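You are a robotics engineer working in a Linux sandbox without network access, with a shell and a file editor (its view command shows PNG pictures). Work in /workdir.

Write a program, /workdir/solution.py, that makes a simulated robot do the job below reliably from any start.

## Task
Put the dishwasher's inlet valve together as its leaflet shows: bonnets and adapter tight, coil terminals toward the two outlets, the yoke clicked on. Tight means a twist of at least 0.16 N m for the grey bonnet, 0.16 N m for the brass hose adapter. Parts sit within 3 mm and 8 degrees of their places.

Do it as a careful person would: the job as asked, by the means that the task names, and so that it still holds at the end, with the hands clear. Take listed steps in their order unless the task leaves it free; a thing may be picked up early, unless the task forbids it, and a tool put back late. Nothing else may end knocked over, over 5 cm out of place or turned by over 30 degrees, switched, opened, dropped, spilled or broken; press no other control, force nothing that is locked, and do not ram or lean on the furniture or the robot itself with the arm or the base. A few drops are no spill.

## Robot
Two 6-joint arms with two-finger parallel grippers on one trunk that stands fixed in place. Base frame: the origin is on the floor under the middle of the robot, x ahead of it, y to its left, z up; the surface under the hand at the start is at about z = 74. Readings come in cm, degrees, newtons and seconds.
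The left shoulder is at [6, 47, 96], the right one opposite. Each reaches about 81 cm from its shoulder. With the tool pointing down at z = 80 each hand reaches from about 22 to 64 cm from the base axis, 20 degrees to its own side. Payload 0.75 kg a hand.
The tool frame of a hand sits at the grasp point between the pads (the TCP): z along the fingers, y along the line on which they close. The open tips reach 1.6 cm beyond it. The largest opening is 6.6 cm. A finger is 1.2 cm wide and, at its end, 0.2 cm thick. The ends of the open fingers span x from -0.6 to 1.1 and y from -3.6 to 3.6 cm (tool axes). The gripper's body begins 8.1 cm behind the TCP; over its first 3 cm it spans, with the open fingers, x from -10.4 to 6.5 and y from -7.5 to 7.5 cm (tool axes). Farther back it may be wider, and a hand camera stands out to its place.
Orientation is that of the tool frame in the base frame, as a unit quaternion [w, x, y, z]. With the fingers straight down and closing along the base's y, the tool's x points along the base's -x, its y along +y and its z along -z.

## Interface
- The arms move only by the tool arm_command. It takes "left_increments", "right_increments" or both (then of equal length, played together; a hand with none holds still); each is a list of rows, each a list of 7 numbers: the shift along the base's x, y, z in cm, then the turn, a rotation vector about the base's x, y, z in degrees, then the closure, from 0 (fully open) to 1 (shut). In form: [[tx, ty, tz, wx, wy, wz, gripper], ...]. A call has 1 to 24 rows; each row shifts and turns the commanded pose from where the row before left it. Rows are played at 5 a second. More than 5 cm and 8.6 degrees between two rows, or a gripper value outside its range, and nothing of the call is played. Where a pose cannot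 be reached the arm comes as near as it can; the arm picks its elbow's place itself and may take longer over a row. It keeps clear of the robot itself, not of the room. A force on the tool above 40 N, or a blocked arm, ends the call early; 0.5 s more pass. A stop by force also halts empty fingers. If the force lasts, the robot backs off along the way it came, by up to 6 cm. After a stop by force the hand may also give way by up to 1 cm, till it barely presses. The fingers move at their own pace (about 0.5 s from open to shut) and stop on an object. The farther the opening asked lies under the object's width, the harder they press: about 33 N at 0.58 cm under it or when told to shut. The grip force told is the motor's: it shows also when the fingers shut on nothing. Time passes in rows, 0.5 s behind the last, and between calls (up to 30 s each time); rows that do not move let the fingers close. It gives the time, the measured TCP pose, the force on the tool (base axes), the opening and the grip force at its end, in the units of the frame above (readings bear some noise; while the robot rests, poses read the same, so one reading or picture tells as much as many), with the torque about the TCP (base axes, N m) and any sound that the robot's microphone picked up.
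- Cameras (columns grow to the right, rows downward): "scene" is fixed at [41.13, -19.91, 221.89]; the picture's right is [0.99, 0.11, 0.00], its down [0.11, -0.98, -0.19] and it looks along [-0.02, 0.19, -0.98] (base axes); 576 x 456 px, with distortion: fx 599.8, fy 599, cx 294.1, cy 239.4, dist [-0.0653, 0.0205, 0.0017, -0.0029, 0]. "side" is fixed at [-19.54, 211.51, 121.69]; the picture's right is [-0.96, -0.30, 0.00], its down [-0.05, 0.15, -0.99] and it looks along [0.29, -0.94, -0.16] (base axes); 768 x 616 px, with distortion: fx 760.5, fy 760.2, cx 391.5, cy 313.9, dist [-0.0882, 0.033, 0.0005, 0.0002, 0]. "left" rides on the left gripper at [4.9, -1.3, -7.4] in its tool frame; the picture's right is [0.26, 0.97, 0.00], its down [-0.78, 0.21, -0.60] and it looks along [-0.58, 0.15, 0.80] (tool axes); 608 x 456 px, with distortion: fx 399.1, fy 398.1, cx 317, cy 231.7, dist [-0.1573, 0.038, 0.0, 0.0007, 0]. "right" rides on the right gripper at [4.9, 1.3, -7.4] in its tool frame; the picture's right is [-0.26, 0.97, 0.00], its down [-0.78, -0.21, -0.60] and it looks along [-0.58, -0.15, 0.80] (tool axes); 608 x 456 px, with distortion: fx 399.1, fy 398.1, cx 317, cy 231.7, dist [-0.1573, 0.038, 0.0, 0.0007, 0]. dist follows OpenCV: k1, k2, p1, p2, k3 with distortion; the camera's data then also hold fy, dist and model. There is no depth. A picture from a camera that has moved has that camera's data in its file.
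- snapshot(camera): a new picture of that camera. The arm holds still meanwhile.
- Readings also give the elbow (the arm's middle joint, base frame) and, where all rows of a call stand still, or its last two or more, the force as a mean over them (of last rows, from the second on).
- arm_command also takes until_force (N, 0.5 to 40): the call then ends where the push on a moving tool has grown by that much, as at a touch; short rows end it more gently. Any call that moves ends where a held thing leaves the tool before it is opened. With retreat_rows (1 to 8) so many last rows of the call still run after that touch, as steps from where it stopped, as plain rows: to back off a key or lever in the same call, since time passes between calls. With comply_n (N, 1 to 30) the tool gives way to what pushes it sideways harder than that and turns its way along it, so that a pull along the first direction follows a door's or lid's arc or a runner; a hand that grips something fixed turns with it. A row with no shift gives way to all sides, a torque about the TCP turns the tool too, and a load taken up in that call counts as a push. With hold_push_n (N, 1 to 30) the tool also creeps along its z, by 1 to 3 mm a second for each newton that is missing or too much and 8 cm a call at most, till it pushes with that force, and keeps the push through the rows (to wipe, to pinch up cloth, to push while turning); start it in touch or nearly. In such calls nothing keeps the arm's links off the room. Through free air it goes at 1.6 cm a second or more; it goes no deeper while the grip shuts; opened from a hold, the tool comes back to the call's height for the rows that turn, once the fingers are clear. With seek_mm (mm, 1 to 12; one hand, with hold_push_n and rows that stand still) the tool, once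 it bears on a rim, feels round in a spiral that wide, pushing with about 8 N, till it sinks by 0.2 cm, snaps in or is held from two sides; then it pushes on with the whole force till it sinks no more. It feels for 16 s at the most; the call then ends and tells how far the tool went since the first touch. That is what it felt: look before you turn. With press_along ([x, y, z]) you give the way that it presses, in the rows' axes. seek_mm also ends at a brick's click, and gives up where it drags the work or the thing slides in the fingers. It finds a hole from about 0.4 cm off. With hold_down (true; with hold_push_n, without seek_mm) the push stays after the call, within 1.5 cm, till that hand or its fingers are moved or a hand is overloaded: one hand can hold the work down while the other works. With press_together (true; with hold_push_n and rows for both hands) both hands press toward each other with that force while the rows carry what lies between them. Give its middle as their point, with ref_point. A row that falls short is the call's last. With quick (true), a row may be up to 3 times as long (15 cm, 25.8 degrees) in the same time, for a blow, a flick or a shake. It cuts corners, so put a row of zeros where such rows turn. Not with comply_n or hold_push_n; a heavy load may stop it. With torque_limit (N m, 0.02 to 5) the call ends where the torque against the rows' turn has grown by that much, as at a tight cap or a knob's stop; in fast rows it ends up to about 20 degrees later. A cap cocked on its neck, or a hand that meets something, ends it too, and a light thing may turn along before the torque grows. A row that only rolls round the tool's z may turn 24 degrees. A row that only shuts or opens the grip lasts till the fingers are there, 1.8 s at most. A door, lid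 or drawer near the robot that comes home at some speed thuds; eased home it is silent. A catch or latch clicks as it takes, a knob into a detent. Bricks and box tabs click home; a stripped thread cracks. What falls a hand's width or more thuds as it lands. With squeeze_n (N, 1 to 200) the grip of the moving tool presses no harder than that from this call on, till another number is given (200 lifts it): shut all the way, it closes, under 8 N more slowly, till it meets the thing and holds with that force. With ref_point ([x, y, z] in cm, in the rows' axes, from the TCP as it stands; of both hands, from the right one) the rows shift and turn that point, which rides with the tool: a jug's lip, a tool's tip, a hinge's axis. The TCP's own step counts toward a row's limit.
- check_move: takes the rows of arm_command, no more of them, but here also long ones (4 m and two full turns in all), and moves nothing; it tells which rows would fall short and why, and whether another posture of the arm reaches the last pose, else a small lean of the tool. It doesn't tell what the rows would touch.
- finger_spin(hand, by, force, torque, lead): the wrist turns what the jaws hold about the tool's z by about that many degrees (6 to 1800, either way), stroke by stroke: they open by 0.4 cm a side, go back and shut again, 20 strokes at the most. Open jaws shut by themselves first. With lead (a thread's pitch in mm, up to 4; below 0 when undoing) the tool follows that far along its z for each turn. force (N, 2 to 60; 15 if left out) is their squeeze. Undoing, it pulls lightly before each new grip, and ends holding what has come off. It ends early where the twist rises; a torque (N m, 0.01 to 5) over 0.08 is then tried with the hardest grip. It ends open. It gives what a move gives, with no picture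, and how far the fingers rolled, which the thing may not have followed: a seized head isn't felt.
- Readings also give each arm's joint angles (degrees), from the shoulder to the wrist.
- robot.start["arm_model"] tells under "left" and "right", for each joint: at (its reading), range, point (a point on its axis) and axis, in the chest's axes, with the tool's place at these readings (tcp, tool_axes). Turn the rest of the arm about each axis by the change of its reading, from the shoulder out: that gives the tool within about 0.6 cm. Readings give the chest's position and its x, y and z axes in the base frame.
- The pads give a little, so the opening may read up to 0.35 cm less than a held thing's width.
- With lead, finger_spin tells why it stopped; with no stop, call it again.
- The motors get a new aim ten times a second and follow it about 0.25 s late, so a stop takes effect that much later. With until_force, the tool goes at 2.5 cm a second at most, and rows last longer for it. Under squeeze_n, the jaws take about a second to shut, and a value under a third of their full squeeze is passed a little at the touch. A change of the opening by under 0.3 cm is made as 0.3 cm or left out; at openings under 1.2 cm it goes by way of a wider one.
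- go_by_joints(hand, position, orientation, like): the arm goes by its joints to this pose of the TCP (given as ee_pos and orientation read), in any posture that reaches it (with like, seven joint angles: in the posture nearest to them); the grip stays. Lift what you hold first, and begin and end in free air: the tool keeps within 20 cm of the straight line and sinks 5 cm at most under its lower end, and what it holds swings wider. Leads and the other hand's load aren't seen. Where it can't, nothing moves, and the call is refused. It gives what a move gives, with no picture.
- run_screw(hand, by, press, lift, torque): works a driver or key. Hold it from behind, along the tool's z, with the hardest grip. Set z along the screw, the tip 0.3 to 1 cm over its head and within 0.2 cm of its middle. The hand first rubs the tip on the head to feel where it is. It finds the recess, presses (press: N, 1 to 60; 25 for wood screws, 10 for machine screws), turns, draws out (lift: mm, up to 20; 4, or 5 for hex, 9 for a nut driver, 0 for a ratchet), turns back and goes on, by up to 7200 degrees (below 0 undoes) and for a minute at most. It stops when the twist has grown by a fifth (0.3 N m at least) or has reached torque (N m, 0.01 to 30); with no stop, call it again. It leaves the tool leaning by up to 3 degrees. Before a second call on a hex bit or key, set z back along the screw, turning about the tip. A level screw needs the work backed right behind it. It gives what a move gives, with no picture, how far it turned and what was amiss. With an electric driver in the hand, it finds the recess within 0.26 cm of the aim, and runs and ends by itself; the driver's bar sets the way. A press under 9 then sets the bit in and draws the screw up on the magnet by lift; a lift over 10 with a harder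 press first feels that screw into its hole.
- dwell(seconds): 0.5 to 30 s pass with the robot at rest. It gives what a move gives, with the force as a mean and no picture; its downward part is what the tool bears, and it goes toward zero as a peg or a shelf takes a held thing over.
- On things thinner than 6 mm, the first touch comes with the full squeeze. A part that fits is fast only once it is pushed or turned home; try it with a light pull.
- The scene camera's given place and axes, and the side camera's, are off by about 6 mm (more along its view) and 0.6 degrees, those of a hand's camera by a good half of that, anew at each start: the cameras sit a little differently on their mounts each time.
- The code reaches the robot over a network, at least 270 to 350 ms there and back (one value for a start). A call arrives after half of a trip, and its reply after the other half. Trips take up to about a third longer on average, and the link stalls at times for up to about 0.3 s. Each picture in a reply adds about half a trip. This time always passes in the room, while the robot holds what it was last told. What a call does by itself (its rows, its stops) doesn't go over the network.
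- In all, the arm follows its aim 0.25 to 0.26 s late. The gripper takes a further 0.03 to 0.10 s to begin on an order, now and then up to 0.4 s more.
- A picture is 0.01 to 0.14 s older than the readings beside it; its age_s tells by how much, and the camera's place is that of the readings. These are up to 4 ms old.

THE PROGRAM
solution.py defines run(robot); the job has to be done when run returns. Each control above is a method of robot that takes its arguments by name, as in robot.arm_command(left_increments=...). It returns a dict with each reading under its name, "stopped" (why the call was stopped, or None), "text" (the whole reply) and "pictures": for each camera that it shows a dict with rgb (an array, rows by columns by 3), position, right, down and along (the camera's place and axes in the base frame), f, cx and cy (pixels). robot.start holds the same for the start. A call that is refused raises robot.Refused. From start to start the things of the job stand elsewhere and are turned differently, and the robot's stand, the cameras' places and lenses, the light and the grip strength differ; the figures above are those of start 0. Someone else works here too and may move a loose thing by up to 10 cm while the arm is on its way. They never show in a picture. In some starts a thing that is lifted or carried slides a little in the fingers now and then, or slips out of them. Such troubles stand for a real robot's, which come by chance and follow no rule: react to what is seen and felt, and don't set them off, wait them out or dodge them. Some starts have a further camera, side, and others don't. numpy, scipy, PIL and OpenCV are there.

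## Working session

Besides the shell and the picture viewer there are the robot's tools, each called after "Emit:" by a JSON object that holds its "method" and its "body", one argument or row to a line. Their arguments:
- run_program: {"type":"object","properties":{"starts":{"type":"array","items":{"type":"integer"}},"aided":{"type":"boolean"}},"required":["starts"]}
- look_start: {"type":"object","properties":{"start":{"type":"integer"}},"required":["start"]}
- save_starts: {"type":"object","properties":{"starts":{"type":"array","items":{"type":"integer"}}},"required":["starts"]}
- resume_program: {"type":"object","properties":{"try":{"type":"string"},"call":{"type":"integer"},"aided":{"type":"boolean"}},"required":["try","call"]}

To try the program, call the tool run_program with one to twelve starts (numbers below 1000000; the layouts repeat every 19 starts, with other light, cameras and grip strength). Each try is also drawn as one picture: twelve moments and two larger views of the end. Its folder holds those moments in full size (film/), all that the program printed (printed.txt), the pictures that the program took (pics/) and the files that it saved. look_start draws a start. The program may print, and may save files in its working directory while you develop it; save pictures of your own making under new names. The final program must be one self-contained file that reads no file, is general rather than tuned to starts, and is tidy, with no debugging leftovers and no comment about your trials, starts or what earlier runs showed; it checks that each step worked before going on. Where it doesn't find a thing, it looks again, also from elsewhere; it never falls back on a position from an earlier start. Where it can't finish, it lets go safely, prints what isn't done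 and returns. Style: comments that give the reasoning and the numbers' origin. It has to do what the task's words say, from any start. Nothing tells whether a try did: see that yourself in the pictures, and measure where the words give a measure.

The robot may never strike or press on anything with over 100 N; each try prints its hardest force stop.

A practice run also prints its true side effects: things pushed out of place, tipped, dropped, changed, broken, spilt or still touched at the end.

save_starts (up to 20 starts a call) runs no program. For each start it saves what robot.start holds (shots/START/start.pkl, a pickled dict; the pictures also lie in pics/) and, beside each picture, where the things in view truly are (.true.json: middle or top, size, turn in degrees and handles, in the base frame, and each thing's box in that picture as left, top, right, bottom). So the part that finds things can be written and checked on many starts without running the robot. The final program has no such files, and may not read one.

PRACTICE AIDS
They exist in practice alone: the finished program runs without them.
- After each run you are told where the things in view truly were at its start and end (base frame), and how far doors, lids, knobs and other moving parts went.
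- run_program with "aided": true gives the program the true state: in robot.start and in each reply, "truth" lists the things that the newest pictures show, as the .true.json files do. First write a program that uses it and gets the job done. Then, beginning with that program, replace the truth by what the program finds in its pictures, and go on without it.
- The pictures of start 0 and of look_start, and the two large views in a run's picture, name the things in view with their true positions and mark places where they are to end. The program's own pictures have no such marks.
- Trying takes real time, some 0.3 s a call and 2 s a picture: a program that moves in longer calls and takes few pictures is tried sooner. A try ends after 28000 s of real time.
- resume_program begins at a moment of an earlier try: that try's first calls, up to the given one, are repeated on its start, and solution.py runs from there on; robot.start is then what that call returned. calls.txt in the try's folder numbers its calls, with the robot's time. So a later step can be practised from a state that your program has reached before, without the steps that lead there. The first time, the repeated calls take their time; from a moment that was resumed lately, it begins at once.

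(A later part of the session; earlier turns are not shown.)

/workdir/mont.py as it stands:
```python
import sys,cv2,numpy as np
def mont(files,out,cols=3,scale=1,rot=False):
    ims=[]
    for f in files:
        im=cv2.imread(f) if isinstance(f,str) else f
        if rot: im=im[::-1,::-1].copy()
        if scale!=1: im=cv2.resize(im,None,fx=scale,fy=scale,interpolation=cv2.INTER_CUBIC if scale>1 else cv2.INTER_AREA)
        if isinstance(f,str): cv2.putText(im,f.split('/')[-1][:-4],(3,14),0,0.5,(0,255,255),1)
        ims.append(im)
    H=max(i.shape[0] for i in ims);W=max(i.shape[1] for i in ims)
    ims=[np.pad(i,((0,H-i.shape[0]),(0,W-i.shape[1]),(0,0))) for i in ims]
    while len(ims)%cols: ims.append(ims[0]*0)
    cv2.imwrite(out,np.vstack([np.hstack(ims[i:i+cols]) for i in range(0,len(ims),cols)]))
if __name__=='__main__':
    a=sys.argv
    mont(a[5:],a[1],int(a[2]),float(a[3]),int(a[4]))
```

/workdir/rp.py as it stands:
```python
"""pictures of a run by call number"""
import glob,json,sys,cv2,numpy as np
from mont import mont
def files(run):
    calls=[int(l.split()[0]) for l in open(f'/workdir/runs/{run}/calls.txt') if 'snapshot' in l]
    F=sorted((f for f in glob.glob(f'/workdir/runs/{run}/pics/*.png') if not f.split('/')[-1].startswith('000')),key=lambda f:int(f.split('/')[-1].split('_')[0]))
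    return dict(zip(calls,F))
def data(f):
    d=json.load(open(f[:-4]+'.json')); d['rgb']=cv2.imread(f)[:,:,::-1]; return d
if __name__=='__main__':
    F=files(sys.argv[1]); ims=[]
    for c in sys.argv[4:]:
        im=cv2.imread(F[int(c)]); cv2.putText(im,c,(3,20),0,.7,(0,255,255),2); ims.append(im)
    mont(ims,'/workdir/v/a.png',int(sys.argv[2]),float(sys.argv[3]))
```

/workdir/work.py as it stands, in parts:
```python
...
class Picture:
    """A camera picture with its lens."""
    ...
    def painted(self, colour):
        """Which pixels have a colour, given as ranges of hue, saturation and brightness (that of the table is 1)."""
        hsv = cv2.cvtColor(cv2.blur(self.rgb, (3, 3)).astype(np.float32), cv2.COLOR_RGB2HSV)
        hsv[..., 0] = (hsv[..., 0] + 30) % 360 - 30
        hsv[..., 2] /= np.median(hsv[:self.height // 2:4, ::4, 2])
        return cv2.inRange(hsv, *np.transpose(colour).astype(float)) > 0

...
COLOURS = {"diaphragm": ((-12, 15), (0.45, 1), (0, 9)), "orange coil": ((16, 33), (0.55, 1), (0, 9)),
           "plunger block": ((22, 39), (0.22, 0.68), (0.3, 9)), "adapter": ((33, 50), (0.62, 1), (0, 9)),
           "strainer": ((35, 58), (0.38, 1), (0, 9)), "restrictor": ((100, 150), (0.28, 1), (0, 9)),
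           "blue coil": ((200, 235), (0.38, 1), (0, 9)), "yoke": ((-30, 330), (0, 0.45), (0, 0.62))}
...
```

Emit:
{"method": "run_program", "body": {
  "starts": [72,73,74,75,76,77,78,79,80,81]
}}

```text
start 72: the program ran to its end; ended at 2270 s after 789 calls; force stops 0; side effects: none; picture: runs/054_start72/film.png
truly, at the start (base frame, cm): inlet valve body middle [52.3, 3.3, 76.5], turned -119.0 degrees; red diaphragm middle [42.8, 26.5, 74.8], turned 108.0 degrees; steel plunger middle [39.4, 11.9, 76.0], turned 174.0 degrees; blue coil middle [60.8, -8.8, 75.5], turned 80.0 degrees; red diaphragm middle [38.7, 7.4, 74.8], turned -67.0 degrees; steel plunger middle [61.3, 21.8, 76.0], turned 61.0 degrees; orange coil middle [47.3, -11.8, 75.5], turned -147.0 degrees; green flow restrictor middle [40.3, -14.7, 74.6], turned -124.0 degrees; yellow strainer middle [37.9, -19.8, 75.0], turned 106.0 degrees; grey bonnet middle [28.9, 3.5, 75.7], turned 154.0 degrees; grey bonnet middle [55.2, 23.1, 75.7], turned 28.0 degrees; black yoke middle [54.0, 15.9, 75.0], turned -4.0 degrees; brass hose adapter middle [30.6, -17.8, 75.9], turned -43.0 degrees; brown starter box inner wall middle [41.1, -31.8, 74.1], turned to 0.0 degrees (shut 90.0, open 0.0); brown starter box wall top middle [41.1, -34.3, 74.1], turned to -0.0 degrees (shut 90.0, open 0.0); plunger block middle [32.1, 19.8, 74.8], turned -79.0 degrees
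truly, at the end (base frame, cm): inlet valve body middle [34.3, -4.4, 76.5], turned -76.0 degrees; red diaphragm middle [32.3, -1.8, 77.6], turned 80.0 degrees; steel plunger middle [32.3, -1.9, 79.6], turned 164.0 degrees; blue coil middle [31.6, -2.0, 80.1], turned -77.0 degrees; red diaphragm middle [33.7, -7.7, 77.6], turned -61.0 degrees; steel plunger middle [33.7, -7.8, 79.6], turned 26.0 degrees; orange coil middle [32.9, -7.9, 80.1], turned -78.0 degrees; green flow restrictor middle [38.2, -3.5, 77.2], turned -125.0 degrees; yellow strainer middle [38.2, -3.5, 78.9], turned 123.0 degrees; grey bonnet middle [32.3, -1.8, 79.6], turned 113.0 degrees; grey bonnet middle [33.7, -7.7, 79.6], turned -44.0 degrees; black yoke middle [33.0, -4.8, 82.6], turned -76.0 degrees; brass hose adapter middle [38.2, -3.5, 79.9], turned 106.0 degrees; brown starter box right side middle [29.7, -46.3, 74.1], turned to 0.0 degrees (shut 90.0, open 0.0); brown starter box right back ear middle [29.7, -55.7, 74.1], turned to 0.0 degrees (shut 90.0, open 0.0); brown starter box middle [41.1, -46.3, 74.1], turned -180.0 degrees
truly, parts that move: brown starter box inner wall turns from 90 (shut) to 0 (open) degrees: 0 at the start, 0 to 0 on the way, 0 at the end; brown starter box wall top turns from 90 (shut) to 0 (open) degrees: -0 at the start, -0 to -0 on the way, -0 at the end; brown starter box front wall turns from 90 (shut) to 0 (open) degrees: -0 at the start, -0 to -0 on the way, -0 at the end; brown starter box right side turns from 90 (shut) to 0 (open) degrees: 0 at the start, 0 to 0 on the way, 0 at the end; brown starter box right back ear turns from 90 (shut) to 0 (open) degrees: 0 at the start, 0 to 0 on the way, 0 at the end; brown starter box right front ear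 turns from 90 (shut) to 0 (open) degrees: -0 at the start, -0 to -0 on the way, -0 at the end; brown starter box left front ear turns from 90 (shut) to 0 (open) degrees: -0 at the start, -0 to -0 on the way, -0 at the end
The valve is put together.

start 73: the program ran to its end; ended at 2533 s after 848 calls; force stops 0; side effects: none; picture: runs/054_start73/film.png
truly, at the start (base frame, cm): inlet valve body middle [29.5, 11.3, 76.5], turned 32.0 degrees; red diaphragm middle [22.8, 26.2, 74.8], turned -38.0 degrees; steel plunger middle [33.9, 29.6, 76.0], turned 22.0 degrees; blue coil middle [37.5, -12.8, 75.5], turned -42.0 degrees; red diaphragm middle [52.2, 23.2, 74.8], turned -180.0 degrees; steel plunger middle [44.1, 32.0, 76.0], turned 134.0 degrees; orange coil middle [30.4, -4.2, 75.5], turned 8.0 degrees; green flow restrictor middle [45.6, -7.9, 74.6], turned -54.0 degrees; yellow strainer middle [28.3, 25.2, 75.0], turned 144.0 degrees; grey bonnet middle [42.7, 12.8, 75.7], turned 96.0 degrees; grey bonnet middle [59.1, 34.5, 75.6], turned 6.0 degrees; black yoke middle [52.1, 13.6, 75.0], turned -96.0 degrees; brass hose adapter middle [45.3, 1.0, 75.9], turned 85.0 degrees; plunger block middle [42.9, 22.1, 74.8], turned -70.0 degrees; brown starter box inner wall middle [36.1, -26.8, 74.1], turned to 0.0 degrees (shut 90.0, open 0.0); brown starter box wall top middle [36.1, -29.3, 74.1], turned to -0.0 degrees (shut 90.0, open 0.0)
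truly, at the end (base frame, cm): inlet valve body middle [29.4, 11.2, 76.5], turned 24.0 degrees; steel plunger middle [32.6, 11.2, 79.6], turned 6.0 degrees; blue coil middle [27.5, 8.1, 80.1], turned 23.0 degrees; red diaphragm middle [27.1, 8.8, 77.6], turned 145.0 degrees; steel plunger middle [27.2, 8.8, 79.6], turned 85.0 degrees; orange coil middle [32.9, 10.4, 80.1], turned 24.0 degrees; green flow restrictor middle [27.8, 14.9, 77.2], turned 29.0 degrees; yellow strainer middle [27.7, 14.9, 78.9], turned 107.0 degrees; grey bonnet middle [27.2, 8.8, 79.6], turned 37.0 degrees; grey bonnet middle [32.7, 11.2, 79.6], turned -30.0 degrees; black yoke middle [29.9, 10.0, 82.6], turned -156.0 degrees; brass hose adapter middle [27.7, 14.9, 79.9], turned -102.0 degrees; brown starter box right back ear middle [24.7, -50.7, 74.1], turned to 0.0 degrees (shut 90.0, open 0.0); brown starter box back wall middle [36.1, -50.7, 74.1], turned to -0.0 degrees (shut 90.0, open 0.0); brown starter box right lid wing middle [25.7, -59.9, 74.1], turned to 0.0 degrees (shut 90.0, open 0.0); brown starter box right side middle [24.7, -41.3, 74.1], turned to 0.0 degrees (shut 90.0, open 0.0)
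truly, parts that move: brown starter box inner wall turns from 90 (shut) to 0 (open) degrees: 0 at the start, 0 to 0 on the way, 0 at the end; brown starter box wall top turns from 90 (shut) to 0 (open) degrees: -0 at the start, -0 to -0 on the way, -0 at the end; brown starter box right front ear turns from 90 (shut) to 0 (open) degrees: -0 at the start, -0 to -0 on the way, -0 at the end; brown starter box back wall turns from 90 (shut) to 0 (open) degrees: -0 at the start, -0 to -0 on the way, -0 at the end; brown starter box right back ear turns from 90 (shut) to 0 (open) degrees: 0 at the start, 0 to 0 on the way, 0 at the end; brown starter box front wall turns from 90 (shut) to 0 (open) degrees: -0 at the start, -0 to -0 on the way, -0 at the end; brown starter box left front ear turns from 90 (shut) to 0 (open) degrees: -0 at the start, -0 to -0 on the way, -0 at the end; brown starter box right lid wing turns from 90 (shut) to 0 (open) degrees: 0 at the start, 0 to 0 on the way, 0 at the end
The valve is put together.

start 74: the program ran to its end; ended at 2371 s after 783 calls; force stops 0; side effects: none; picture: runs/054_start74/film.png
truly, at the start (base frame, cm): inlet valve body middle [38.5, 0.6, 76.5], turned -134.0 degrees; red diaphragm middle [30.6, 16.9, 74.8], turned 17.0 degrees; steel plunger middle [48.9, 22.2, 76.0], turned 10.0 degrees; blue coil middle [30.9, -30.4, 75.5], turned 166.0 degrees; red diaphragm middle [58.6, 16.8, 74.8], turned -55.0 degrees; steel plunger middle [47.8, 14.9, 76.0], turned 74.0 degrees; orange coil middle [36.9, -15.0, 75.5], turned 138.0 degrees; green flow restrictor middle [47.2, -10.9, 74.6], turned -18.0 degrees; yellow strainer middle [55.3, -13.3, 75.0], turned 75.0 degrees; grey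 bonnet middle [52.8, 5.2, 75.7], turned -80.0 degrees; grey bonnet middle [52.0, -2.6, 75.7], turned -159.0 degrees; black yoke middle [55.9, -19.0, 75.0], turned -179.0 degrees; brass hose adapter middle [54.6, -24.1, 75.9], turned 96.0 degrees; brown starter box inner wall middle [41.1, -36.8, 74.1], turned to 0.0 degrees (shut 90.0, open 0.0); brown starter box wall top middle [41.1, -39.3, 74.1], turned to -0.0 degrees (shut 90.0, open 0.0); brown starter box front wall middle [41.1, -41.9, 74.1], turned to -0.0 degrees (shut 90.0, open 0.0)
truly, at the end (base frame, cm): inlet valve body middle [34.4, -2.7, 76.5], turned -95.0 degrees; red diaphragm middle [33.3, 0.5, 77.6], turned 4.0 degrees; steel plunger middle [33.4, 0.4, 79.6], turned -33.0 degrees; blue coil middle [32.6, 0.5, 80.1], turned -94.0 degrees; red diaphragm middle [32.8, -5.5, 77.6], turned -98.0 degrees; steel plunger middle [32.8, -5.6, 79.6], turned 41.0 degrees; orange coil middle [32.0, -5.5, 80.1], turned -94.0 degrees; green flow restrictor middle [38.4, -3.1, 77.2], turned -4.0 degrees; grey bonnet middle [32.8, -5.6, 79.6], turned 116.0 degrees; grey bonnet middle [33.3, 0.4, 79.6], turned 114.0 degrees; black yoke middle [33.1, -2.6, 82.6], turned -95.0 degrees; brass hose adapter middle [38.5, -3.1, 79.9], turned -95.0 degrees; brown starter box right side middle [29.7, -51.3, 74.1], turned to 0.0 degrees (shut 90.0, open 0.0); brown starter box middle [41.1, -51.3, 74.1], turned -180.0 degrees; brown starter box right front ear middle [29.7, -41.7, 74.1], turned to -0.0 degrees (shut 90.0, open 0.0); brown starter box right back ear middle [29.7, -60.7, 74.1], turned to 0.0 degrees (shut 90.0, open 0.0)
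truly, parts that move: brown starter box inner wall turns from 90 (shut) to 0 (open) degrees: 0 at the start, 0 to 0 on the way, 0 at the end; brown starter box wall top turns from 90 (shut) to 0 (open) degrees: -0 at the start, -0 to -0 on the way, -0 at the end; brown starter box front wall turns from 90 (shut) to 0 (open) degrees: -0 at the start, -0 to -0 on the way, -0 at the end; brown starter box right side turns from 90 (shut) to 0 (open) degrees: 0 at the start, 0 to 0 on the way, 0 at the end; brown starter box right front ear turns from 90 (shut) to 0 (open) degrees: -0 at the start, -0 to -0 on the way, -0 at the end; brown starter box left front ear turns from 90 (shut) to 0 (open) degrees: -0 at the start, -0 to -0 on the way, -0 at the end; brown starter box right back ear turns from 90 (shut) to 0 (open) degrees: 0 at the start, 0 to 0 on the way, 0 at the end
The valve is put together.

start 75: the program ran to its end; ended at 2607 s after 878 calls; force stops 0; side effects: none; picture: runs/054_start75/film.png
truly, at the start (base frame, cm): inlet valve body middle [45.2, 14.0, 76.5], turned -90.0 degrees; red diaphragm middle [53.0, 36.2, 74.8], turned -5.0 degrees; steel plunger middle [29.9, 31.7, 76.0], turned 168.0 degrees; blue coil middle [41.3, -2.6, 75.5], turned 100.0 degrees; red diaphragm middle [34.7, 10.6, 74.8], turned -118.0 degrees; steel plunger middle [45.7, 23.5, 76.0], turned -141.0 degrees; orange coil middle [28.4, 18.3, 75.5], turned 159.0 degrees; green flow restrictor middle [53.3, -7.3, 74.6], turned -69.0 degrees; yellow strainer middle [27.8, 9.0, 75.0], turned -100.0 degrees; grey bonnet middle [58.4, 14.6, 75.7], turned 37.0 degrees; grey bonnet middle [51.2, 25.9, 75.7], turned 120.0 degrees; black yoke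 middle [32.6, -8.4, 75.0], turned 54.0 degrees; brass hose adapter middle [33.5, -16.8, 75.9], turned 170.0 degrees; brown starter box inner wall middle [41.1, -21.8, 74.1], turned to 0.0 degrees (shut 90.0, open 0.0); brown starter box wall top middle [41.1, -24.3, 74.1], turned to -0.0 degrees (shut 90.0, open 0.0); brown starter box right front ear middle [29.7, -26.7, 74.1], turned to -0.0 degrees (shut 90.0, open 0.0)
truly, at the end (base frame, cm): inlet valve body middle [42.2, 12.9, 76.5], turned -77.0 degrees; red diaphragm middle [41.5, 9.7, 77.6], turned -38.0 degrees; steel plunger middle [41.5, 9.6, 79.6], turned 148.0 degrees; blue coil middle [39.5, 15.4, 80.1], turned -78.0 degrees; red diaphragm middle [40.2, 15.5, 77.6], turned -113.0 degrees; steel plunger middle [40.2, 15.5, 79.6], turned -168.0 degrees; orange coil middle [40.8, 9.5, 80.1], turned -77.0 degrees; green flow restrictor middle [46.1, 13.7, 77.2], turned -16.0 degrees; yellow strainer middle [46.1, 13.7, 78.9], turned -58.0 degrees; grey bonnet middle [41.5, 9.6, 79.6], turned -103.0 degrees; grey bonnet middle [40.2, 15.5, 79.6], turned -123.0 degrees; black yoke middle [40.8, 12.6, 82.6], turned -78.0 degrees; brass hose adapter middle [46.1, 13.7, 79.9], turned 12.0 degrees; brown starter box right lid wing middle [30.7, -54.9, 74.1], turned to 0.0 degrees (shut 90.0, open 0.0); brown starter box right back ear middle [29.7, -45.7, 74.1], turned to 0.0 degrees (shut 90.0, open 0.0); brown starter box lid middle [41.1, -54.7, 74.1], turned to -0.0 degrees (shut 90.0, open 0.0)
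truly, parts that move: brown starter box inner wall turns from 90 (shut) to 0 (open) degrees: 0 at the start, 0 to 0 on the way, 0 at the end; brown starter box wall top turns from 90 (shut) to 0 (open) degrees: -0 at the start, -0 to -0 on the way, -0 at the end; brown starter box right front ear turns from 90 (shut) to 0 (open) degrees: -0 at the start, -0 to -0 on the way, -0 at the end; brown starter box right back ear turns from 90 (shut) to 0 (open) degrees: 0 at the start, 0 to 0 on the way, 0 at the end; brown starter box right lid wing turns from 90 (shut) to 0 (open) degrees: 0 at the start, 0 to 0 on the way, 0 at the end; brown starter box back wall turns from 90 (shut) to 0 (open) degrees: -0 at the start, -0 to -0 on the way, -0 at the end; brown starter box front wall turns from 90 (shut) to 0 (open) degrees: -0 at the start, -0 to -0 on the way, -0 at the end; brown starter box left front ear turns from 90 (shut) to 0 (open) degrees: -0 at the start, -0 to -0 on the way, -0 at the end
Setback: the restrictor isn't where it should be.
The valve is put together.

start 76: the program ran to its end; ended at 2206 s after 748 calls; force stops 0; side effects: none; picture: runs/054_start76/film.png
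truly, at the start (base frame, cm): inlet valve body middle [40.6, 12.3, 76.5], turned -89.0 degrees; red diaphragm middle [31.3, 17.3, 74.8], turned 175.0 degrees; steel plunger middle [28.5, 31.7, 76.0], turned 86.0 degrees; blue coil middle [35.7, -5.3, 75.5], turned -98.0 degrees; red diaphragm middle [24.3, 15.8, 74.8], turned 96.0 degrees; steel plunger middle [29.3, -5.3, 76.0], turned 122.0 degrees; orange coil middle [44.0, 23.2, 75.5], turned -178.0 degrees; green flow restrictor middle [50.4, 14.1, 74.6], turned -44.0 degrees; yellow strainer middle [53.4, 3.7, 75.0], turned 19.0 degrees; grey bonnet middle [55.0, 20.3, 75.7], turned -84.0 degrees; grey bonnet middle [50.5, 29.5, 75.7], turned 150.0 degrees; black yoke middle [44.6, -14.8, 75.0], turned -29.0 degrees; brass hose adapter middle [28.1, 4.6, 75.9], turned 35.0 degrees; plunger block middle [37.5, 28.8, 74.8], turned -95.0 degrees; brown starter box inner wall middle [36.1, -26.8, 74.1], turned to 0.0 degrees (shut 90.0, open 0.0); brown starter box wall top middle [36.1, -29.3, 74.1], turned to -0.0 degrees (shut 90.0, open 0.0)
truly, at the end (base frame, cm): inlet valve body middle [41.7, 12.4, 76.5], turned -93.0 degrees; red diaphragm middle [40.5, 15.5, 77.6], turned 171.0 degrees; steel plunger middle [40.5, 15.5, 79.6], turned 77.0 degrees; blue coil middle [39.8, 15.5, 80.1], turned -92.0 degrees; red diaphragm middle [40.1, 9.5, 77.6], turned -130.0 degrees; steel plunger middle [40.1, 9.6, 79.6], turned 138.0 degrees; orange coil middle [39.5, 9.5, 80.1], turned -92.0 degrees; green flow restrictor middle [45.7, 12.3, 77.2], turned -61.0 degrees; yellow strainer middle [45.8, 12.3, 78.9], turned 3.0 degrees; grey bonnet middle [40.2, 9.5, 79.6], turned -153.0 degrees; grey bonnet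 middle [40.5, 15.5, 79.6], turned 145.0 degrees; black yoke middle [40.3, 12.5, 82.6], turned 87.0 degrees; brass hose adapter middle [45.7, 12.2, 79.9], turned -154.0 degrees; brown starter box back wall middle [36.1, -50.8, 74.1], turned to -0.0 degrees (shut 90.0, open 0.0); brown starter box right back ear middle [24.7, -50.7, 74.1], turned to 0.0 degrees (shut 90.0, open 0.0); brown starter box middle [36.1, -41.3, 74.1], turned -180.0 degrees
truly, parts that move: brown starter box inner wall turns from 90 (shut) to 0 (open) degrees: 0 at the start, 0 to 0 on the way, 0 at the end; brown starter box wall top turns from 90 (shut) to 0 (open) degrees: -0 at the start, -0 to -0 on the way, -0 at the end; brown starter box back wall turns from 90 (shut) to 0 (open) degrees: -0 at the start, -0 to -0 on the way, -0 at the end; brown starter box right back ear turns from 90 (shut) to 0 (open) degrees: 0 at the start, 0 to 0 on the way, 0 at the end; brown starter box front wall turns from 90 (shut) to 0 (open) degrees: -0 at the start, -0 to -0 on the way, -0 at the end; brown starter box right front ear turns from 90 (shut) to 0 (open) degrees: -0 at the start, -0 to -0 on the way, -0 at the end; brown starter box left front ear turns from 90 (shut) to 0 (open) degrees: -0 at the start, -0 to -0 on the way, -0 at the end
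Setback: the strainer isn't where it should be.
The valve is put together.

start 77: the program ran to its end; ended at 2645 s after 863 calls; force stops 0; side effects: none; picture: runs/054_start77/film.png
truly, at the start (base frame, cm): inlet valve body middle [45.2, 4.0, 76.5], turned -90.0 degrees; red diaphragm middle [36.8, 15.9, 74.8], turned 122.0 degrees; steel plunger middle [47.2, 28.6, 76.0], turned -24.0 degrees; blue coil middle [50.6, -23.0, 75.5], turned -48.0 degrees; red diaphragm middle [56.0, -0.2, 74.8], turned -59.0 degrees; steel plunger middle [41.3, 15.7, 76.0], turned 27.0 degrees; orange coil middle [40.8, -8.3, 75.5], turned 179.0 degrees; green flow restrictor middle [55.1, 7.6, 74.6], turned 70.0 degrees; yellow strainer middle [48.8, 13.6, 75.0], turned 41.0 degrees; grey bonnet middle [48.8, -10.3, 75.7], turned 103.0 degrees; grey bonnet middle [28.7, 12.7, 75.7], turned 83.0 degrees; black yoke middle [32.2, -7.9, 75.0], turned -32.0 degrees; brass hose adapter middle [55.4, -13.6, 75.9], turned 1.0 degrees; brown starter box inner wall middle [41.1, -31.8, 74.1], turned to 0.0 degrees (shut 90.0, open 0.0); brown starter box wall top middle [41.1, -34.3, 74.1], turned to -0.0 degrees (shut 90.0, open 0.0); brown starter box front wall middle [41.1, -36.9, 74.1], turned to -0.0 degrees (shut 90.0, open 0.0)
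truly, at the end (base frame, cm): inlet valve body middle [34.4, 4.5, 76.5], turned -95.0 degrees; red diaphragm middle [33.3, 7.7, 77.6], turned 99.0 degrees; steel plunger middle [33.4, 7.7, 79.6], turned -57.0 degrees; blue coil middle [32.6, 7.8, 80.1], turned -94.0 degrees; steel plunger middle [32.8, 1.7, 79.6], turned 6.0 degrees; orange coil middle [32.1, 1.8, 80.1], turned -95.0 degrees; green flow restrictor middle [38.5, 4.2, 77.2], turned 62.0 degrees; grey bonnet middle [32.8, 1.7, 79.6], turned 27.0 degrees; grey bonnet middle [33.4, 7.7, 79.6], turned -20.0 degrees; black yoke middle [33.1, 4.7, 82.6], turned -95.0 degrees; brass hose adapter middle [38.5, 4.2, 79.9], turned 166.0 degrees; brown starter box right side middle [29.7, -46.3, 74.1], turned to 0.0 degrees (shut 90.0, open 0.0); brown starter box right back ear middle [29.7, -55.7, 74.1], turned to 0.0 degrees (shut 90.0, open 0.0); brown starter box middle [41.1, -46.3, 74.1], turned -180.0 degrees; brown starter box back wall middle [41.1, -55.8, 74.1], turned to -0.0 degrees (shut 90.0, open 0.0); brown starter box right front ear middle [29.7, -36.7, 74.1], turned to -0.0 degrees (shut 90.0, open 0.0)
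truly, parts that move: brown starter box inner wall turns from 90 (shut) to 0 (open) degrees: 0 at the start, 0 to 0 on the way, 0 at the end; brown starter box wall top turns from 90 (shut) to 0 (open) degrees: -0 at the start, -0 to -0 on the way, -0 at the end; brown starter box front wall turns from 90 (shut) to 0 (open) degrees: -0 at the start, -0 to -0 on the way, -0 at the end; brown starter box right side turns from 90 (shut) to 0 (open) degrees: 0 at the start, 0 to 0 on the way, 0 at the end; brown starter box right back ear turns from 90 (shut) to 0 (open) degrees: 0 at the start, 0 to 0 on the way, 0 at the end; brown starter box right front ear turns from 90 (shut) to 0 (open) degrees: -0 at the start, -0 to -0 on the way, -0 at the end; brown starter box left front ear turns from 90 (shut) to 0 (open) degrees: -0 at the start, -0 to -0 on the way, -0 at the end; brown starter box back wall turns from 90 (shut) to 0 (open) degrees: -0 at the start, -0 to -0 on the way, -0 at the end
The valve is put together.

start 78: the program ran to its end; ended at 2267 s after 795 calls; force stops 1, the hardest at 40 N; side effects: none; picture: runs/054_start78/film.png
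truly, at the start (base frame, cm): inlet valve body middle [50.3, 14.9, 76.5], turned 78.0 degrees; red diaphragm middle [38.7, 20.5, 74.8], turned -162.0 degrees; steel plunger middle [61.0, 28.5, 76.0], turned -94.0 degrees; blue coil middle [34.4, 13.6, 75.5], turned -118.0 degrees; red diaphragm middle [36.6, 37.5, 74.8], turned 154.0 degrees; steel plunger middle [49.6, 37.3, 76.0], turned 98.0 degrees; orange coil middle [55.7, -0.2, 75.5], turned -82.0 degrees; green flow restrictor middle [62.2, 3.9, 74.6], turned -119.0 degrees; yellow strainer middle [29.5, -13.1, 75.0], turned -140.0 degrees; grey bonnet middle [27.9, 37.9, 75.7], turned 166.0 degrees; grey bonnet middle [49.2, 31.1, 75.7], turned 98.0 degrees; black yoke middle [48.7, -0.2, 75.0], turned 105.0 degrees; brass hose adapter middle [28.0, -5.0, 75.9], turned 102.0 degrees; brown starter box inner wall middle [41.1, -16.8, 74.1], turned to 0.0 degrees (shut 90.0, open 0.0); brown starter box wall top middle [41.1, -19.3, 74.1], turned to -0.0 degrees (shut 90.0, open 0.0); brown starter box right front ear middle [29.7, -21.7, 74.1], turned to -0.0 degrees (shut 90.0, open 0.0)
truly, at the end (base frame, cm): inlet valve body middle [48.6, 17.7, 76.5], turned 78.0 degrees; red diaphragm middle [49.2, 14.5, 77.6], turned 171.0 degrees; steel plunger middle [50.4, 20.4, 79.6], turned -107.0 degrees; blue coil middle [50.0, 14.3, 80.1], turned 79.0 degrees; red diaphragm middle [50.5, 20.3, 77.6], turned 146.0 degrees; steel plunger middle [49.2, 14.5, 79.6], turned 9.0 degrees; orange coil middle [51.2, 20.3, 80.1], turned 78.0 degrees; green flow restrictor middle [44.6, 18.5, 77.2], turned -55.0 degrees; grey bonnet middle [50.5, 20.4, 79.6], turned 158.0 degrees; grey bonnet middle [49.3,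 14.5, 79.6], turned 22.0 degrees; black yoke middle [49.9, 17.4, 82.6], turned 78.0 degrees; brass hose adapter middle [44.6, 18.5, 79.9], turned -72.0 degrees; brown starter box right lid wing middle [30.7, -49.9, 74.1], turned to 0.0 degrees (shut 90.0, open 0.0); brown starter box right back ear middle [29.7, -40.7, 74.1], turned to 0.0 degrees (shut 90.0, open 0.0); brown starter box lid middle [41.1, -49.7, 74.1], turned to -0.0 degrees (shut 90.0, open 0.0); brown starter box lid flap middle [41.1, -58.1, 74.1], turned to 0.0 degrees (shut 90.0, open 0.0)
truly, parts that move: brown starter box inner wall turns from 90 (shut) to 0 (open) degrees: 0 at the start, 0 to 0 on the way, 0 at the end; brown starter box wall top turns from 90 (shut) to 0 (open) degrees: -0 at the start, -0 to -0 on the way, -0 at the end; brown starter box right front ear turns from 90 (shut) to 0 (open) degrees: -0 at the start, -0 to -0 on the way, -0 at the end; brown starter box right lid wing turns from 90 (shut) to 0 (open) degrees: 0 at the start, 0 to 0 on the way, 0 at the end; brown starter box lid turns from 90 (shut) to 0 (open) degrees: -0 at the start, -0 to -0 on the way, -0 at the end; brown starter box right back ear turns from 90 (shut) to 0 (open) degrees: 0 at the start, 0 to 0 on the way, 0 at the end; brown starter box front wall turns from 90 (shut) to 0 (open) degrees: -0 at the start, -0 to -0 on the way, -0 at the end; brown starter box right side turns from 90 (shut) to 0 (open) degrees: 0 at the start, 0 to 0 on the way, 0 at the end
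The valve is put together.

start 79: the program ran to its end; ended at 2864 s after 941 calls; force stops 0; side effects: none; picture: runs/054_start79/film.png
truly, at the start (base frame, cm): inlet valve body middle [46.3, 6.8, 76.5], turned 89.0 degrees; red diaphragm middle [38.1, 23.7, 74.8], turned -150.0 degrees; steel plunger middle [63.4, 6.6, 76.0], turned 51.0 degrees; blue coil middle [40.4, -10.1, 75.5], turned 43.0 degrees; red diaphragm middle [33.6, 2.8, 74.8], turned 174.0 degrees; steel plunger middle [59.8, 5.7, 76.0], turned 88.0 degrees; orange coil middle [35.5, -19.3, 75.5], turned -175.0 degrees; green flow restrictor middle [50.0, -23.6, 74.6], turned -147.0 degrees; yellow strainer middle [53.5, -11.3, 75.0], turned 115.0 degrees; grey bonnet middle [59.4, 12.8, 75.7], turned -154.0 degrees; grey bonnet middle [57.3, 24.5, 75.7], turned -21.0 degrees; black yoke middle [57.8, -3.6, 75.0], turned 169.0 degrees; brass hose adapter middle [56.8, -18.9, 75.9], turned -20.0 degrees; brown starter box right front ear middle [34.7, -36.7, 74.1], turned to -0.0 degrees (shut 90.0, open 0.0); brown starter box inner wall middle [46.1, -31.8, 74.1], turned to 0.0 degrees (shut 90.0, open 0.0); brown starter box wall top middle [46.1, -34.3, 74.1], turned to -0.0 degrees (shut 90.0, open 0.0)
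truly, at the end (base frame, cm): inlet valve body middle [42.2, -15.7, 76.5], turned 54.0 degrees; red diaphragm middle [45.1, -14.1, 77.6], turned -80.0 degrees; steel plunger middle [45.0, -14.1, 79.6], turned -47.0 degrees; blue coil middle [42.1, -19.4, 80.1], turned 54.0 degrees; steel plunger middle [41.6, -18.9, 79.6], turned 40.0 degrees; orange coil middle [45.6, -14.5, 80.1], turned 55.0 degrees; green flow restrictor middle [38.9, -13.3, 77.2], turned -139.0 degrees; yellow strainer middle [38.9, -13.4, 78.9], turned 120.0 degrees; grey bonnet middle [41.5, -18.9, 79.6], turned -172.0 degrees; grey bonnet middle [45.0, -14.0, 79.6], turned -172.0 degrees; black yoke middle [43.3, -16.5, 82.6], turned 54.0 degrees; brass hose adapter middle [38.9, -13.3, 79.9], turned 144.0 degrees; brown starter box right side middle [34.7, -46.3, 74.1], turned to 0.0 degrees (shut 90.0, open 0.0); brown starter box right back ear middle [34.7, -55.7, 74.1], turned to 0.0 degrees (shut 90.0, open 0.0); brown starter box right front ear middle [34.7, -36.7, 74.1], turned to -0.0 degrees (shut 90.0, open 0.0); brown starter box right lid wing middle [35.7, -64.9, 74.1], turned to 0.0 degrees (shut 90.0, open 0.0)
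truly, parts that move: brown starter box right front ear turns from 90 (shut) to 0 (open) degrees: -0 at the start, -0 to -0 on the way, -0 at the end; brown starter box inner wall turns from 90 (shut) to 0 (open) degrees: 0 at the start, 0 to 0 on the way, 0 at the end; brown starter box wall top turns from 90 (shut) to 0 (open) degrees: -0 at the start, -0 to -0 on the way, -0 at the end; brown starter box right side turns from 90 (shut) to 0 (open) degrees: 0 at the start, 0 to 0 on the way, 0 at the end; brown starter box right back ear turns from 90 (shut) to 0 (open) degrees: 0 at the start, 0 to 0 on the way, 0 at the end; brown starter box front wall turns from 90 (shut) to 0 (open) degrees: -0 at the start, -0 to -0 on the way, -0 at the end; brown starter box left front ear turns from 90 (shut) to 0 (open) degrees: -0 at the start, -0 to -0 on the way, -0 at the end; brown starter box right lid wing turns from 90 (shut) to 0 (open) degrees: 0 at the start, 0 to 0 on the way, 0 at the end
The valve is put together.

start 80: the program ran to its end; ended at 2641 s after 868 calls; force stops 0; side effects: none; picture: runs/054_start80/film.png
truly, at the start (base frame, cm): inlet valve body middle [52.7, 10.1, 76.5], turned -95.0 degrees; red diaphragm middle [51.7, 20.8, 74.8], turned 11.0 degrees; steel plunger middle [33.8, 28.2, 76.0], turned 27.0 degrees; blue coil middle [56.5, -15.6, 75.5], turned -25.0 degrees; red diaphragm middle [56.6, 28.9, 74.8], turned -91.0 degrees; steel plunger middle [39.8, 11.8, 76.0], turned 93.0 degrees; orange coil middle [39.3, 4.5, 75.5], turned -175.0 degrees; green flow restrictor middle [56.0, 21.3, 74.6], turned -123.0 degrees; yellow strainer middle [38.8, 20.8, 75.0], turned -61.0 degrees; grey bonnet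 middle [29.0, 3.2, 75.7], turned -85.0 degrees; grey bonnet middle [50.6, 30.0, 75.7], turned -17.0 degrees; black yoke middle [39.9, -12.7, 75.0], turned -143.0 degrees; brass hose adapter middle [48.9, -0.7, 75.9], turned 119.0 degrees; plunger block middle [42.0, 28.3, 74.8], turned -87.0 degrees; brown starter box right front ear middle [29.7, -31.6, 74.1], turned to -0.0 degrees (shut 90.0, open 0.0); brown starter box inner wall middle [41.1, -26.8, 74.1], turned to 0.0 degrees (shut 90.0, open 0.0)
truly, at the end (base frame, cm): inlet valve body middle [40.3, 12.1, 76.5], turned -85.0 degrees; red diaphragm middle [38.7, 14.9, 77.6], turned -13.0 degrees; steel plunger middle [39.2, 8.9, 79.6], turned 24.0 degrees; blue coil middle [37.9, 14.9, 80.1], turned -85.0 degrees; red diaphragm middle [39.2, 8.9, 77.6], turned -123.0 degrees; steel plunger middle [38.7, 15.0, 79.6], turned 98.0 degrees; orange coil middle [38.5, 9.0, 80.1], turned -85.0 degrees; yellow strainer middle [44.3, 12.4, 78.9], turned -64.0 degrees; grey bonnet middle [38.7, 15.0, 79.6], turned 75.0 degrees; grey bonnet middle [39.2, 9.0, 79.6], turned -162.0 degrees; black yoke middle [38.9, 12.0, 82.6], turned -85.0 degrees; brass hose adapter middle [44.3, 12.4, 79.9], turned -66.0 degrees; brown starter box right back ear middle [29.7, -50.7, 74.1], turned to 0.0 degrees (shut 90.0, open 0.0); brown starter box right side middle [29.7, -41.3, 74.1], turned to 0.0 degrees (shut 90.0, open 0.0); brown starter box back wall middle [41.1, -50.7, 74.1], turned to -0.0 degrees (shut 90.0, open 0.0); brown starter box right lid wing middle [30.7, -59.9, 74.1], turned to 0.0 degrees (shut 90.0, open 0.0)
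truly, parts that move: brown starter box right front ear turns from 90 (shut) to 0 (open) degrees: -0 at the start, -0 to -0 on the way, -0 at the end; brown starter box inner wall turns from 90 (shut) to 0 (open) degrees: 0 at the start, 0 to 0 on the way, 0 at the end; brown starter box right back ear turns from 90 (shut) to 0 (open) degrees: 0 at the start, 0 to 0 on the way, 0 at the end; brown starter box back wall turns from 90 (shut) to 0 (open) degrees: -0 at the start, -0 to -0 on the way, -0 at the end; brown starter box right lid wing turns from 90 (shut) to 0 (open) degrees: 0 at the start, 0 to 0 on the way, 0 at the end; brown starter box wall top turns from 90 (shut) to 0 (open) degrees: -0 at the start, -0 to -0 on the way, -0 at the end; brown starter box front wall turns from 90 (shut) to 0 (open) degrees: -0 at the start, -0 to -0 on the way, -0 at the end; brown starter box right side turns from 90 (shut) to 0 (open) degrees: 0 at the start, 0 to 0 on the way, 0 at the end
The valve is put together.

start 81: the program ran to its end; ended at 2375 s after 775 calls; force stops 0; side effects: none; picture: runs/054_start81/film.png
truly, at the start (base frame, cm): inlet valve body middle [40.2, 9.0, 76.5], turned -90.0 degrees; red diaphragm middle [51.8, -2.4, 74.8], turned -133.0 degrees; steel plunger middle [40.7, 18.1, 76.0], turned 82.0 degrees; blue coil middle [44.6, -14.3, 75.5], turned -74.0 degrees; steel plunger middle [30.4, -1.8, 76.0], turned 32.0 degrees; orange coil middle [50.4, 19.6, 75.5], turned 75.0 degrees; green flow restrictor middle [34.8, 20.5, 74.6], turned 121.0 degrees; yellow strainer middle [33.9, -10.5, 75.0], turned 36.0 degrees; grey bonnet middle [38.8, -2.8, 75.7], turned 0.0 degrees; grey bonnet middle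 [27.0, 16.4, 75.7], turned -60.0 degrees; black yoke middle [31.0, -16.7, 75.0], turned 167.0 degrees; brass hose adapter middle [27.7, 2.5, 75.9], turned -101.0 degrees; brown starter box inner wall middle [36.1, -26.8, 74.1], turned to 0.0 degrees (shut 90.0, open 0.0); plunger block middle [43.1, 27.3, 74.8], turned -104.0 degrees; brown starter box wall top middle [36.1, -29.3, 74.1], turned to -0.0 degrees (shut 90.0, open 0.0); brown starter box front wall middle [36.1, -31.9, 74.1], turned to -0.0 degrees (shut 90.0, open 0.0)
truly, at the end (base frame, cm): inlet valve body middle [40.7, 9.1, 76.5], turned -95.0 degrees; red diaphragm middle [39.1, 6.2, 77.6], turned -123.0 degrees; steel plunger middle [39.6, 12.3, 79.6], turned 73.0 degrees; blue coil middle [38.9, 12.3, 80.1], turned -94.0 degrees; steel plunger middle [39.1, 6.3, 79.6], turned 51.0 degrees; orange coil middle [38.5, 6.3, 80.1], turned -95.0 degrees; green flow restrictor middle [44.8, 8.8, 77.2], turned 100.0 degrees; yellow strainer middle [44.8, 8.8, 78.9], turned 37.0 degrees; grey bonnet middle [39.1, 6.3, 79.6], turned 116.0 degrees; grey bonnet middle [39.7, 12.2, 79.6], turned -174.0 degrees; black yoke middle [39.4, 9.2, 82.6], turned 85.0 degrees; brass hose adapter middle [44.8, 8.8, 79.9], turned 56.0 degrees; brown starter box back wall middle [36.1, -50.8, 74.1], turned to -0.0 degrees (shut 90.0, open 0.0); brown starter box right back ear middle [24.7, -50.7, 74.1], turned to 0.0 degrees (shut 90.0, open 0.0); brown starter box middle [36.1, -41.3, 74.1], turned -180.0 degrees; brown starter box lid middle [36.1, -59.7, 74.1], turned to -0.0 degrees (shut 90.0, open 0.0)
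truly, parts that move: brown starter box inner wall turns from 90 (shut) to 0 (open) degrees: 0 at the start, 0 to 0 on the way, 0 at the end; brown starter box wall top turns from 90 (shut) to 0 (open) degrees: -0 at the start, -0 to -0 on the way, -0 at the end; brown starter box front wall turns from 90 (shut) to 0 (open) degrees: -0 at the start, -0 to -0 on the way, -0 at the end; brown starter box right front ear turns from 90 (shut) to 0 (open) degrees: -0 at the start, -0 to -0 on the way, -0 at the end; brown starter box back wall turns from 90 (shut) to 0 (open) degrees: -0 at the start, -0 to -0 on the way, -0 at the end; brown starter box right back ear turns from 90 (shut) to 0 (open) degrees: 0 at the start, 0 to 0 on the way, 0 at the end; brown starter box lid turns from 90 (shut) to 0 (open) degrees: -0 at the start, -0 to -0 on the way, -0 at the end; brown starter box left front ear turns from 90 (shut) to 0 (open) degrees: -0 at the start, -0 to -0 on the way, -0 at the end
The valve is put together.
```

```bash
cd /workdir; cmp work.py solution.py && echo same; ls runs/054_start78 runs/054_start78/film; cat runs/054_start78/printed.txt; tail -25 runs/054_start78/calls.txt | cut -c1-260; grep -c . runs/054_start78/calls.txt; grep -n -i "stop\|heard\|click" runs/054_start78/calls.txt | cut -c1-200 | head -20
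```

```text
same
runs/054_start78:
calls.txt
film
film.png
pics
printed.txt
solution.py

runs/054_start78/film:
00_0s.png
01_53s.png
02_120s.png
03_214s.png
04_347s.png
05_539s.png
06_746s.png
07_975s.png
08_1205s.png
09_1493s.png
10_1846s.png
11_2267s.png
The valve is put together.
771 2205.4 s arm_command
772 2210.1 s arm_command
773 2213.7 s arm_command
774 2217.3 s arm_command
775 2221.0 s arm_command
776 2221.2 s snapshot
777 2225.9 s arm_command
778 2226.2 s snapshot
779 2227.7 s arm_command
780 2230.1 s arm_command
781 2230.5 s snapshot
782 2233.2 s arm_command
783 2234.2 s arm_command
784 2234.6 s snapshot
785 2239.5 s arm_command
786 2244.2 s arm_command
787 2244.5 s snapshot
788 2249.4 s arm_command
789 2250.8 s arm_command
790 2254.0 s arm_command
791 2257.2 s arm_command
792 2258.3 s arm_command
793 2260.8 s arm_command
794 2261.1 s snapshot
795 2266.5 s arm_command
795
```

View /workdir/runs/054_start78/film.png

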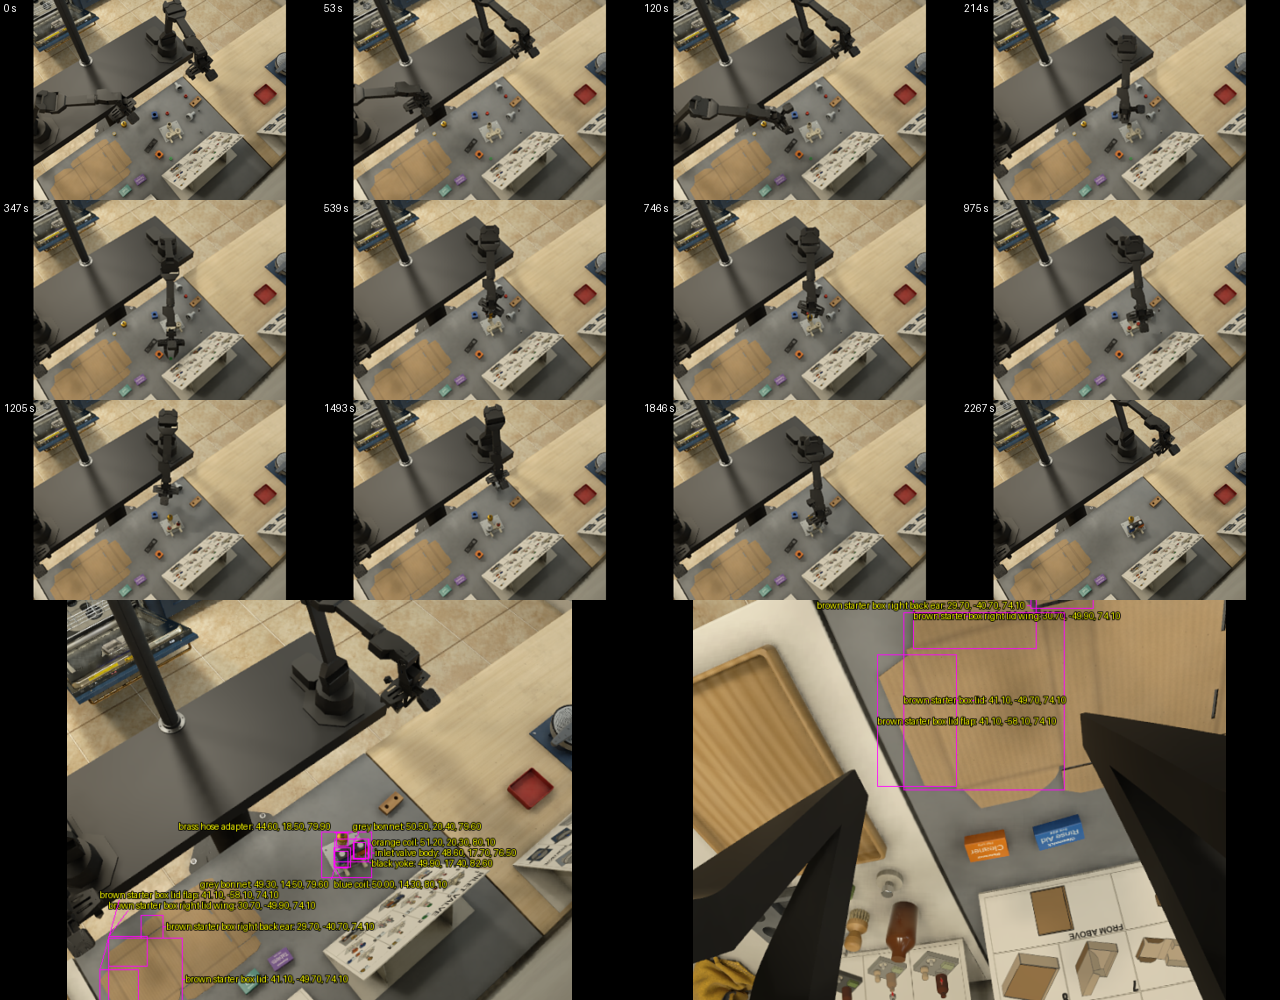

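```bash
cd /workdir; cat > t.py <<'E'
import numpy as np
# body (x,y,yaw), blue (x,y,yaw), orange (x,y,yaw), yoke (x,y,yaw), adapter, bonnets, plungers
E={72:((34.3,-4.4,-76),(31.6,-2.0,-77),(32.9,-7.9,-78),(33.0,-4.8,-76),(38.2,-3.5),[(32.3,-1.8),(33.7,-7.7),(32.3,-1.9),(33.7,-7.8)]),
73:((29.4,11.2,24),(27.5,8.1,23),(32.9,10.4,24),(29.9,10.0,-156),(27.7,14.9),[(27.2,8.8),(32.7,11.2),(32.6,11.2)]),
74:((34.4,-2.7,-95),(32.6,.5,-94),(32.0,-5.5,-94),(33.1,-2.6,-95),(38.5,-3.1),[(32.8,-5.6),(33.3,.4),(33.4,.4)]),
75:((42.2,12.9,-77),(39.5,15.4,-78),(40.8,9.5,-77),(40.8,12.6,-78),(46.1,13.7),[(41.5,9.6),(40.2,15.5)]),
76:((41.7,12.4,-93),(39.8,15.5,-92),(39.5,9.5,-92),(40.3,12.5,87),(45.7,12.2),[(40.2,9.5),(40.5,15.5),(40.1,9.6)]),
77:((34.4,4.5,-95),(32.6,7.8,-94),(32.1,1.8,-95),(33.1,4.7,-95),(38.5,4.2),[(32.8,1.7),(33.4,7.7)]),
78:((48.6,17.7,78),(50.0,14.3,79),(51.2,20.3,78),(49.9,17.4,78),(44.6,18.5),[(50.5,20.4),(49.3,14.5),(50.4,20.4),(49.2,14.5)]),
79:((42.2,-15.7,54),(42.1,-19.4,54),(45.6,-14.5,55),(43.3,-16.5,54),(38.9,-13.3),[(41.5,-18.9),(45.0,-14.0),(45.0,-14.1),(41.6,-18.9)]),
80:((40.3,12.1,-85),(37.9,14.9,-85),(38.5,9.0,-85),(38.9,12.0,-85),(44.3,12.4),[(38.7,15.0),(39.2,9.0),(39.2,8.9)]),
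81:((40.7,9.1,-95),(38.9,12.3,-94),(38.5,6.3,-95),(39.4,9.2,85),(44.8,8.8),[(39.1,6.3),(39.7,12.2),(39.6,12.3)])}
for s,(b,bl,o,y,a,r) in E.items():
    c,n=np.cos(np.radians(b[2])),np.sin(np.radians(b[2])); L=lambda p:np.array([[c,n],[-n,c]])@(np.array(p[:2])-b[:2])+(0,1.35)
    d=[L(bl)-(-3,-.74),L(o)-(3,-.74),L(y),L(a)-(0,5.4)]+[L(p)-(3*np.sign(L(p)[0]),0) for p in r]
    print(s,'worst offset %.1f mm'%(10*max(map(np.linalg.norm,d))),'coil turns',bl[2]-b[2],o[2]-b[2],'yoke',(y[2]-b[2]+90)%180-90)
E
python3 t.py
cat > t2.py <<'E'
"""for each try: the picture with the most of a colour inside the valve just before it is covered"""
import rp,cv2,numpy as np
from work import *
def last_with(F,name,least,before=10**9):
    for c in sorted(F,reverse=True):
        if c<before:
            P=Picture(rp.data(F[c])); m=P.painted(COLOURS[name]); n,lab,st,ce=cv2.connectedComponentsWithStats(m.astype(np.uint8))
            ok=[i for i in range(1,n) if st[i,4]>least and 150<ce[i][0]<480 and 120<ce[i][1]<380 and st[i,2]<110 and st[i,3]<110]
            if ok: yield c,ce[max(ok,key=lambda i:st[i,4])],P
ims=[]
for s,name,least in ((80,'restrictor',120),(73,'diaphragm',300),(77,'diaphragm',300),(79,'diaphragm',300),(81,'diaphragm',300),(74,'restrictor',120),(77,'restrictor',120),(78,'restrictor',120)):
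    F=rp.files(f'054_start{s}'); C=sorted(F)
    c,m,P=next(last_with(F,name,least,330 if name=='restrictor' else 620)); print(s,name,c)
    for k in ([c] if (s,name) in((80,'restrictor'),) or name=='diaphragm' else C[C.index(c)+1:C.index(c)+9:2]):
        im=cv2.imread(F[k])[90:400,140:500].copy(); cv2.putText(im,f'{s} #{k}',(3,22),0,.7,(0,255,255),2); ims.append(cv2.resize(im,None,fx=.72,fy=.72,interpolation=cv2.INTER_AREA))
ims+=[0*ims[0]]*(-len(ims)%5)
cv2.imwrite('v/a.png',np.vstack([np.hstack(ims[i:i+5]) for i in range(0,len(ims),5)]))
E
rm -f v/a.png; python3 t2.py
```

```text
72 worst offset 1.6 mm coil turns -1 -2 yoke 0
73 worst offset 1.4 mm coil turns -1 0 yoke 0
74 worst offset 0.8 mm coil turns 1 1 yoke 0
75 worst offset 1.2 mm coil turns -1 0 yoke -1
76 worst offset 1.6 mm coil turns 1 1 yoke 0
77 worst offset 1.3 mm coil turns 1 0 yoke 0
78 worst offset 1.5 mm coil turns 1 0 yoke 0
79 worst offset 0.9 mm coil turns 0 1 yoke 0
80 worst offset 1.0 mm coil turns 0 0 yoke 0
81 worst offset 1.4 mm coil turns 1 0 yoke 0
80 restrictor 197
73 diaphragm 598
77 diaphragm 612
79 diaphragm 531
81 diaphragm 544
74 restrictor 187
77 restrictor 176
78 restrictor 169
```

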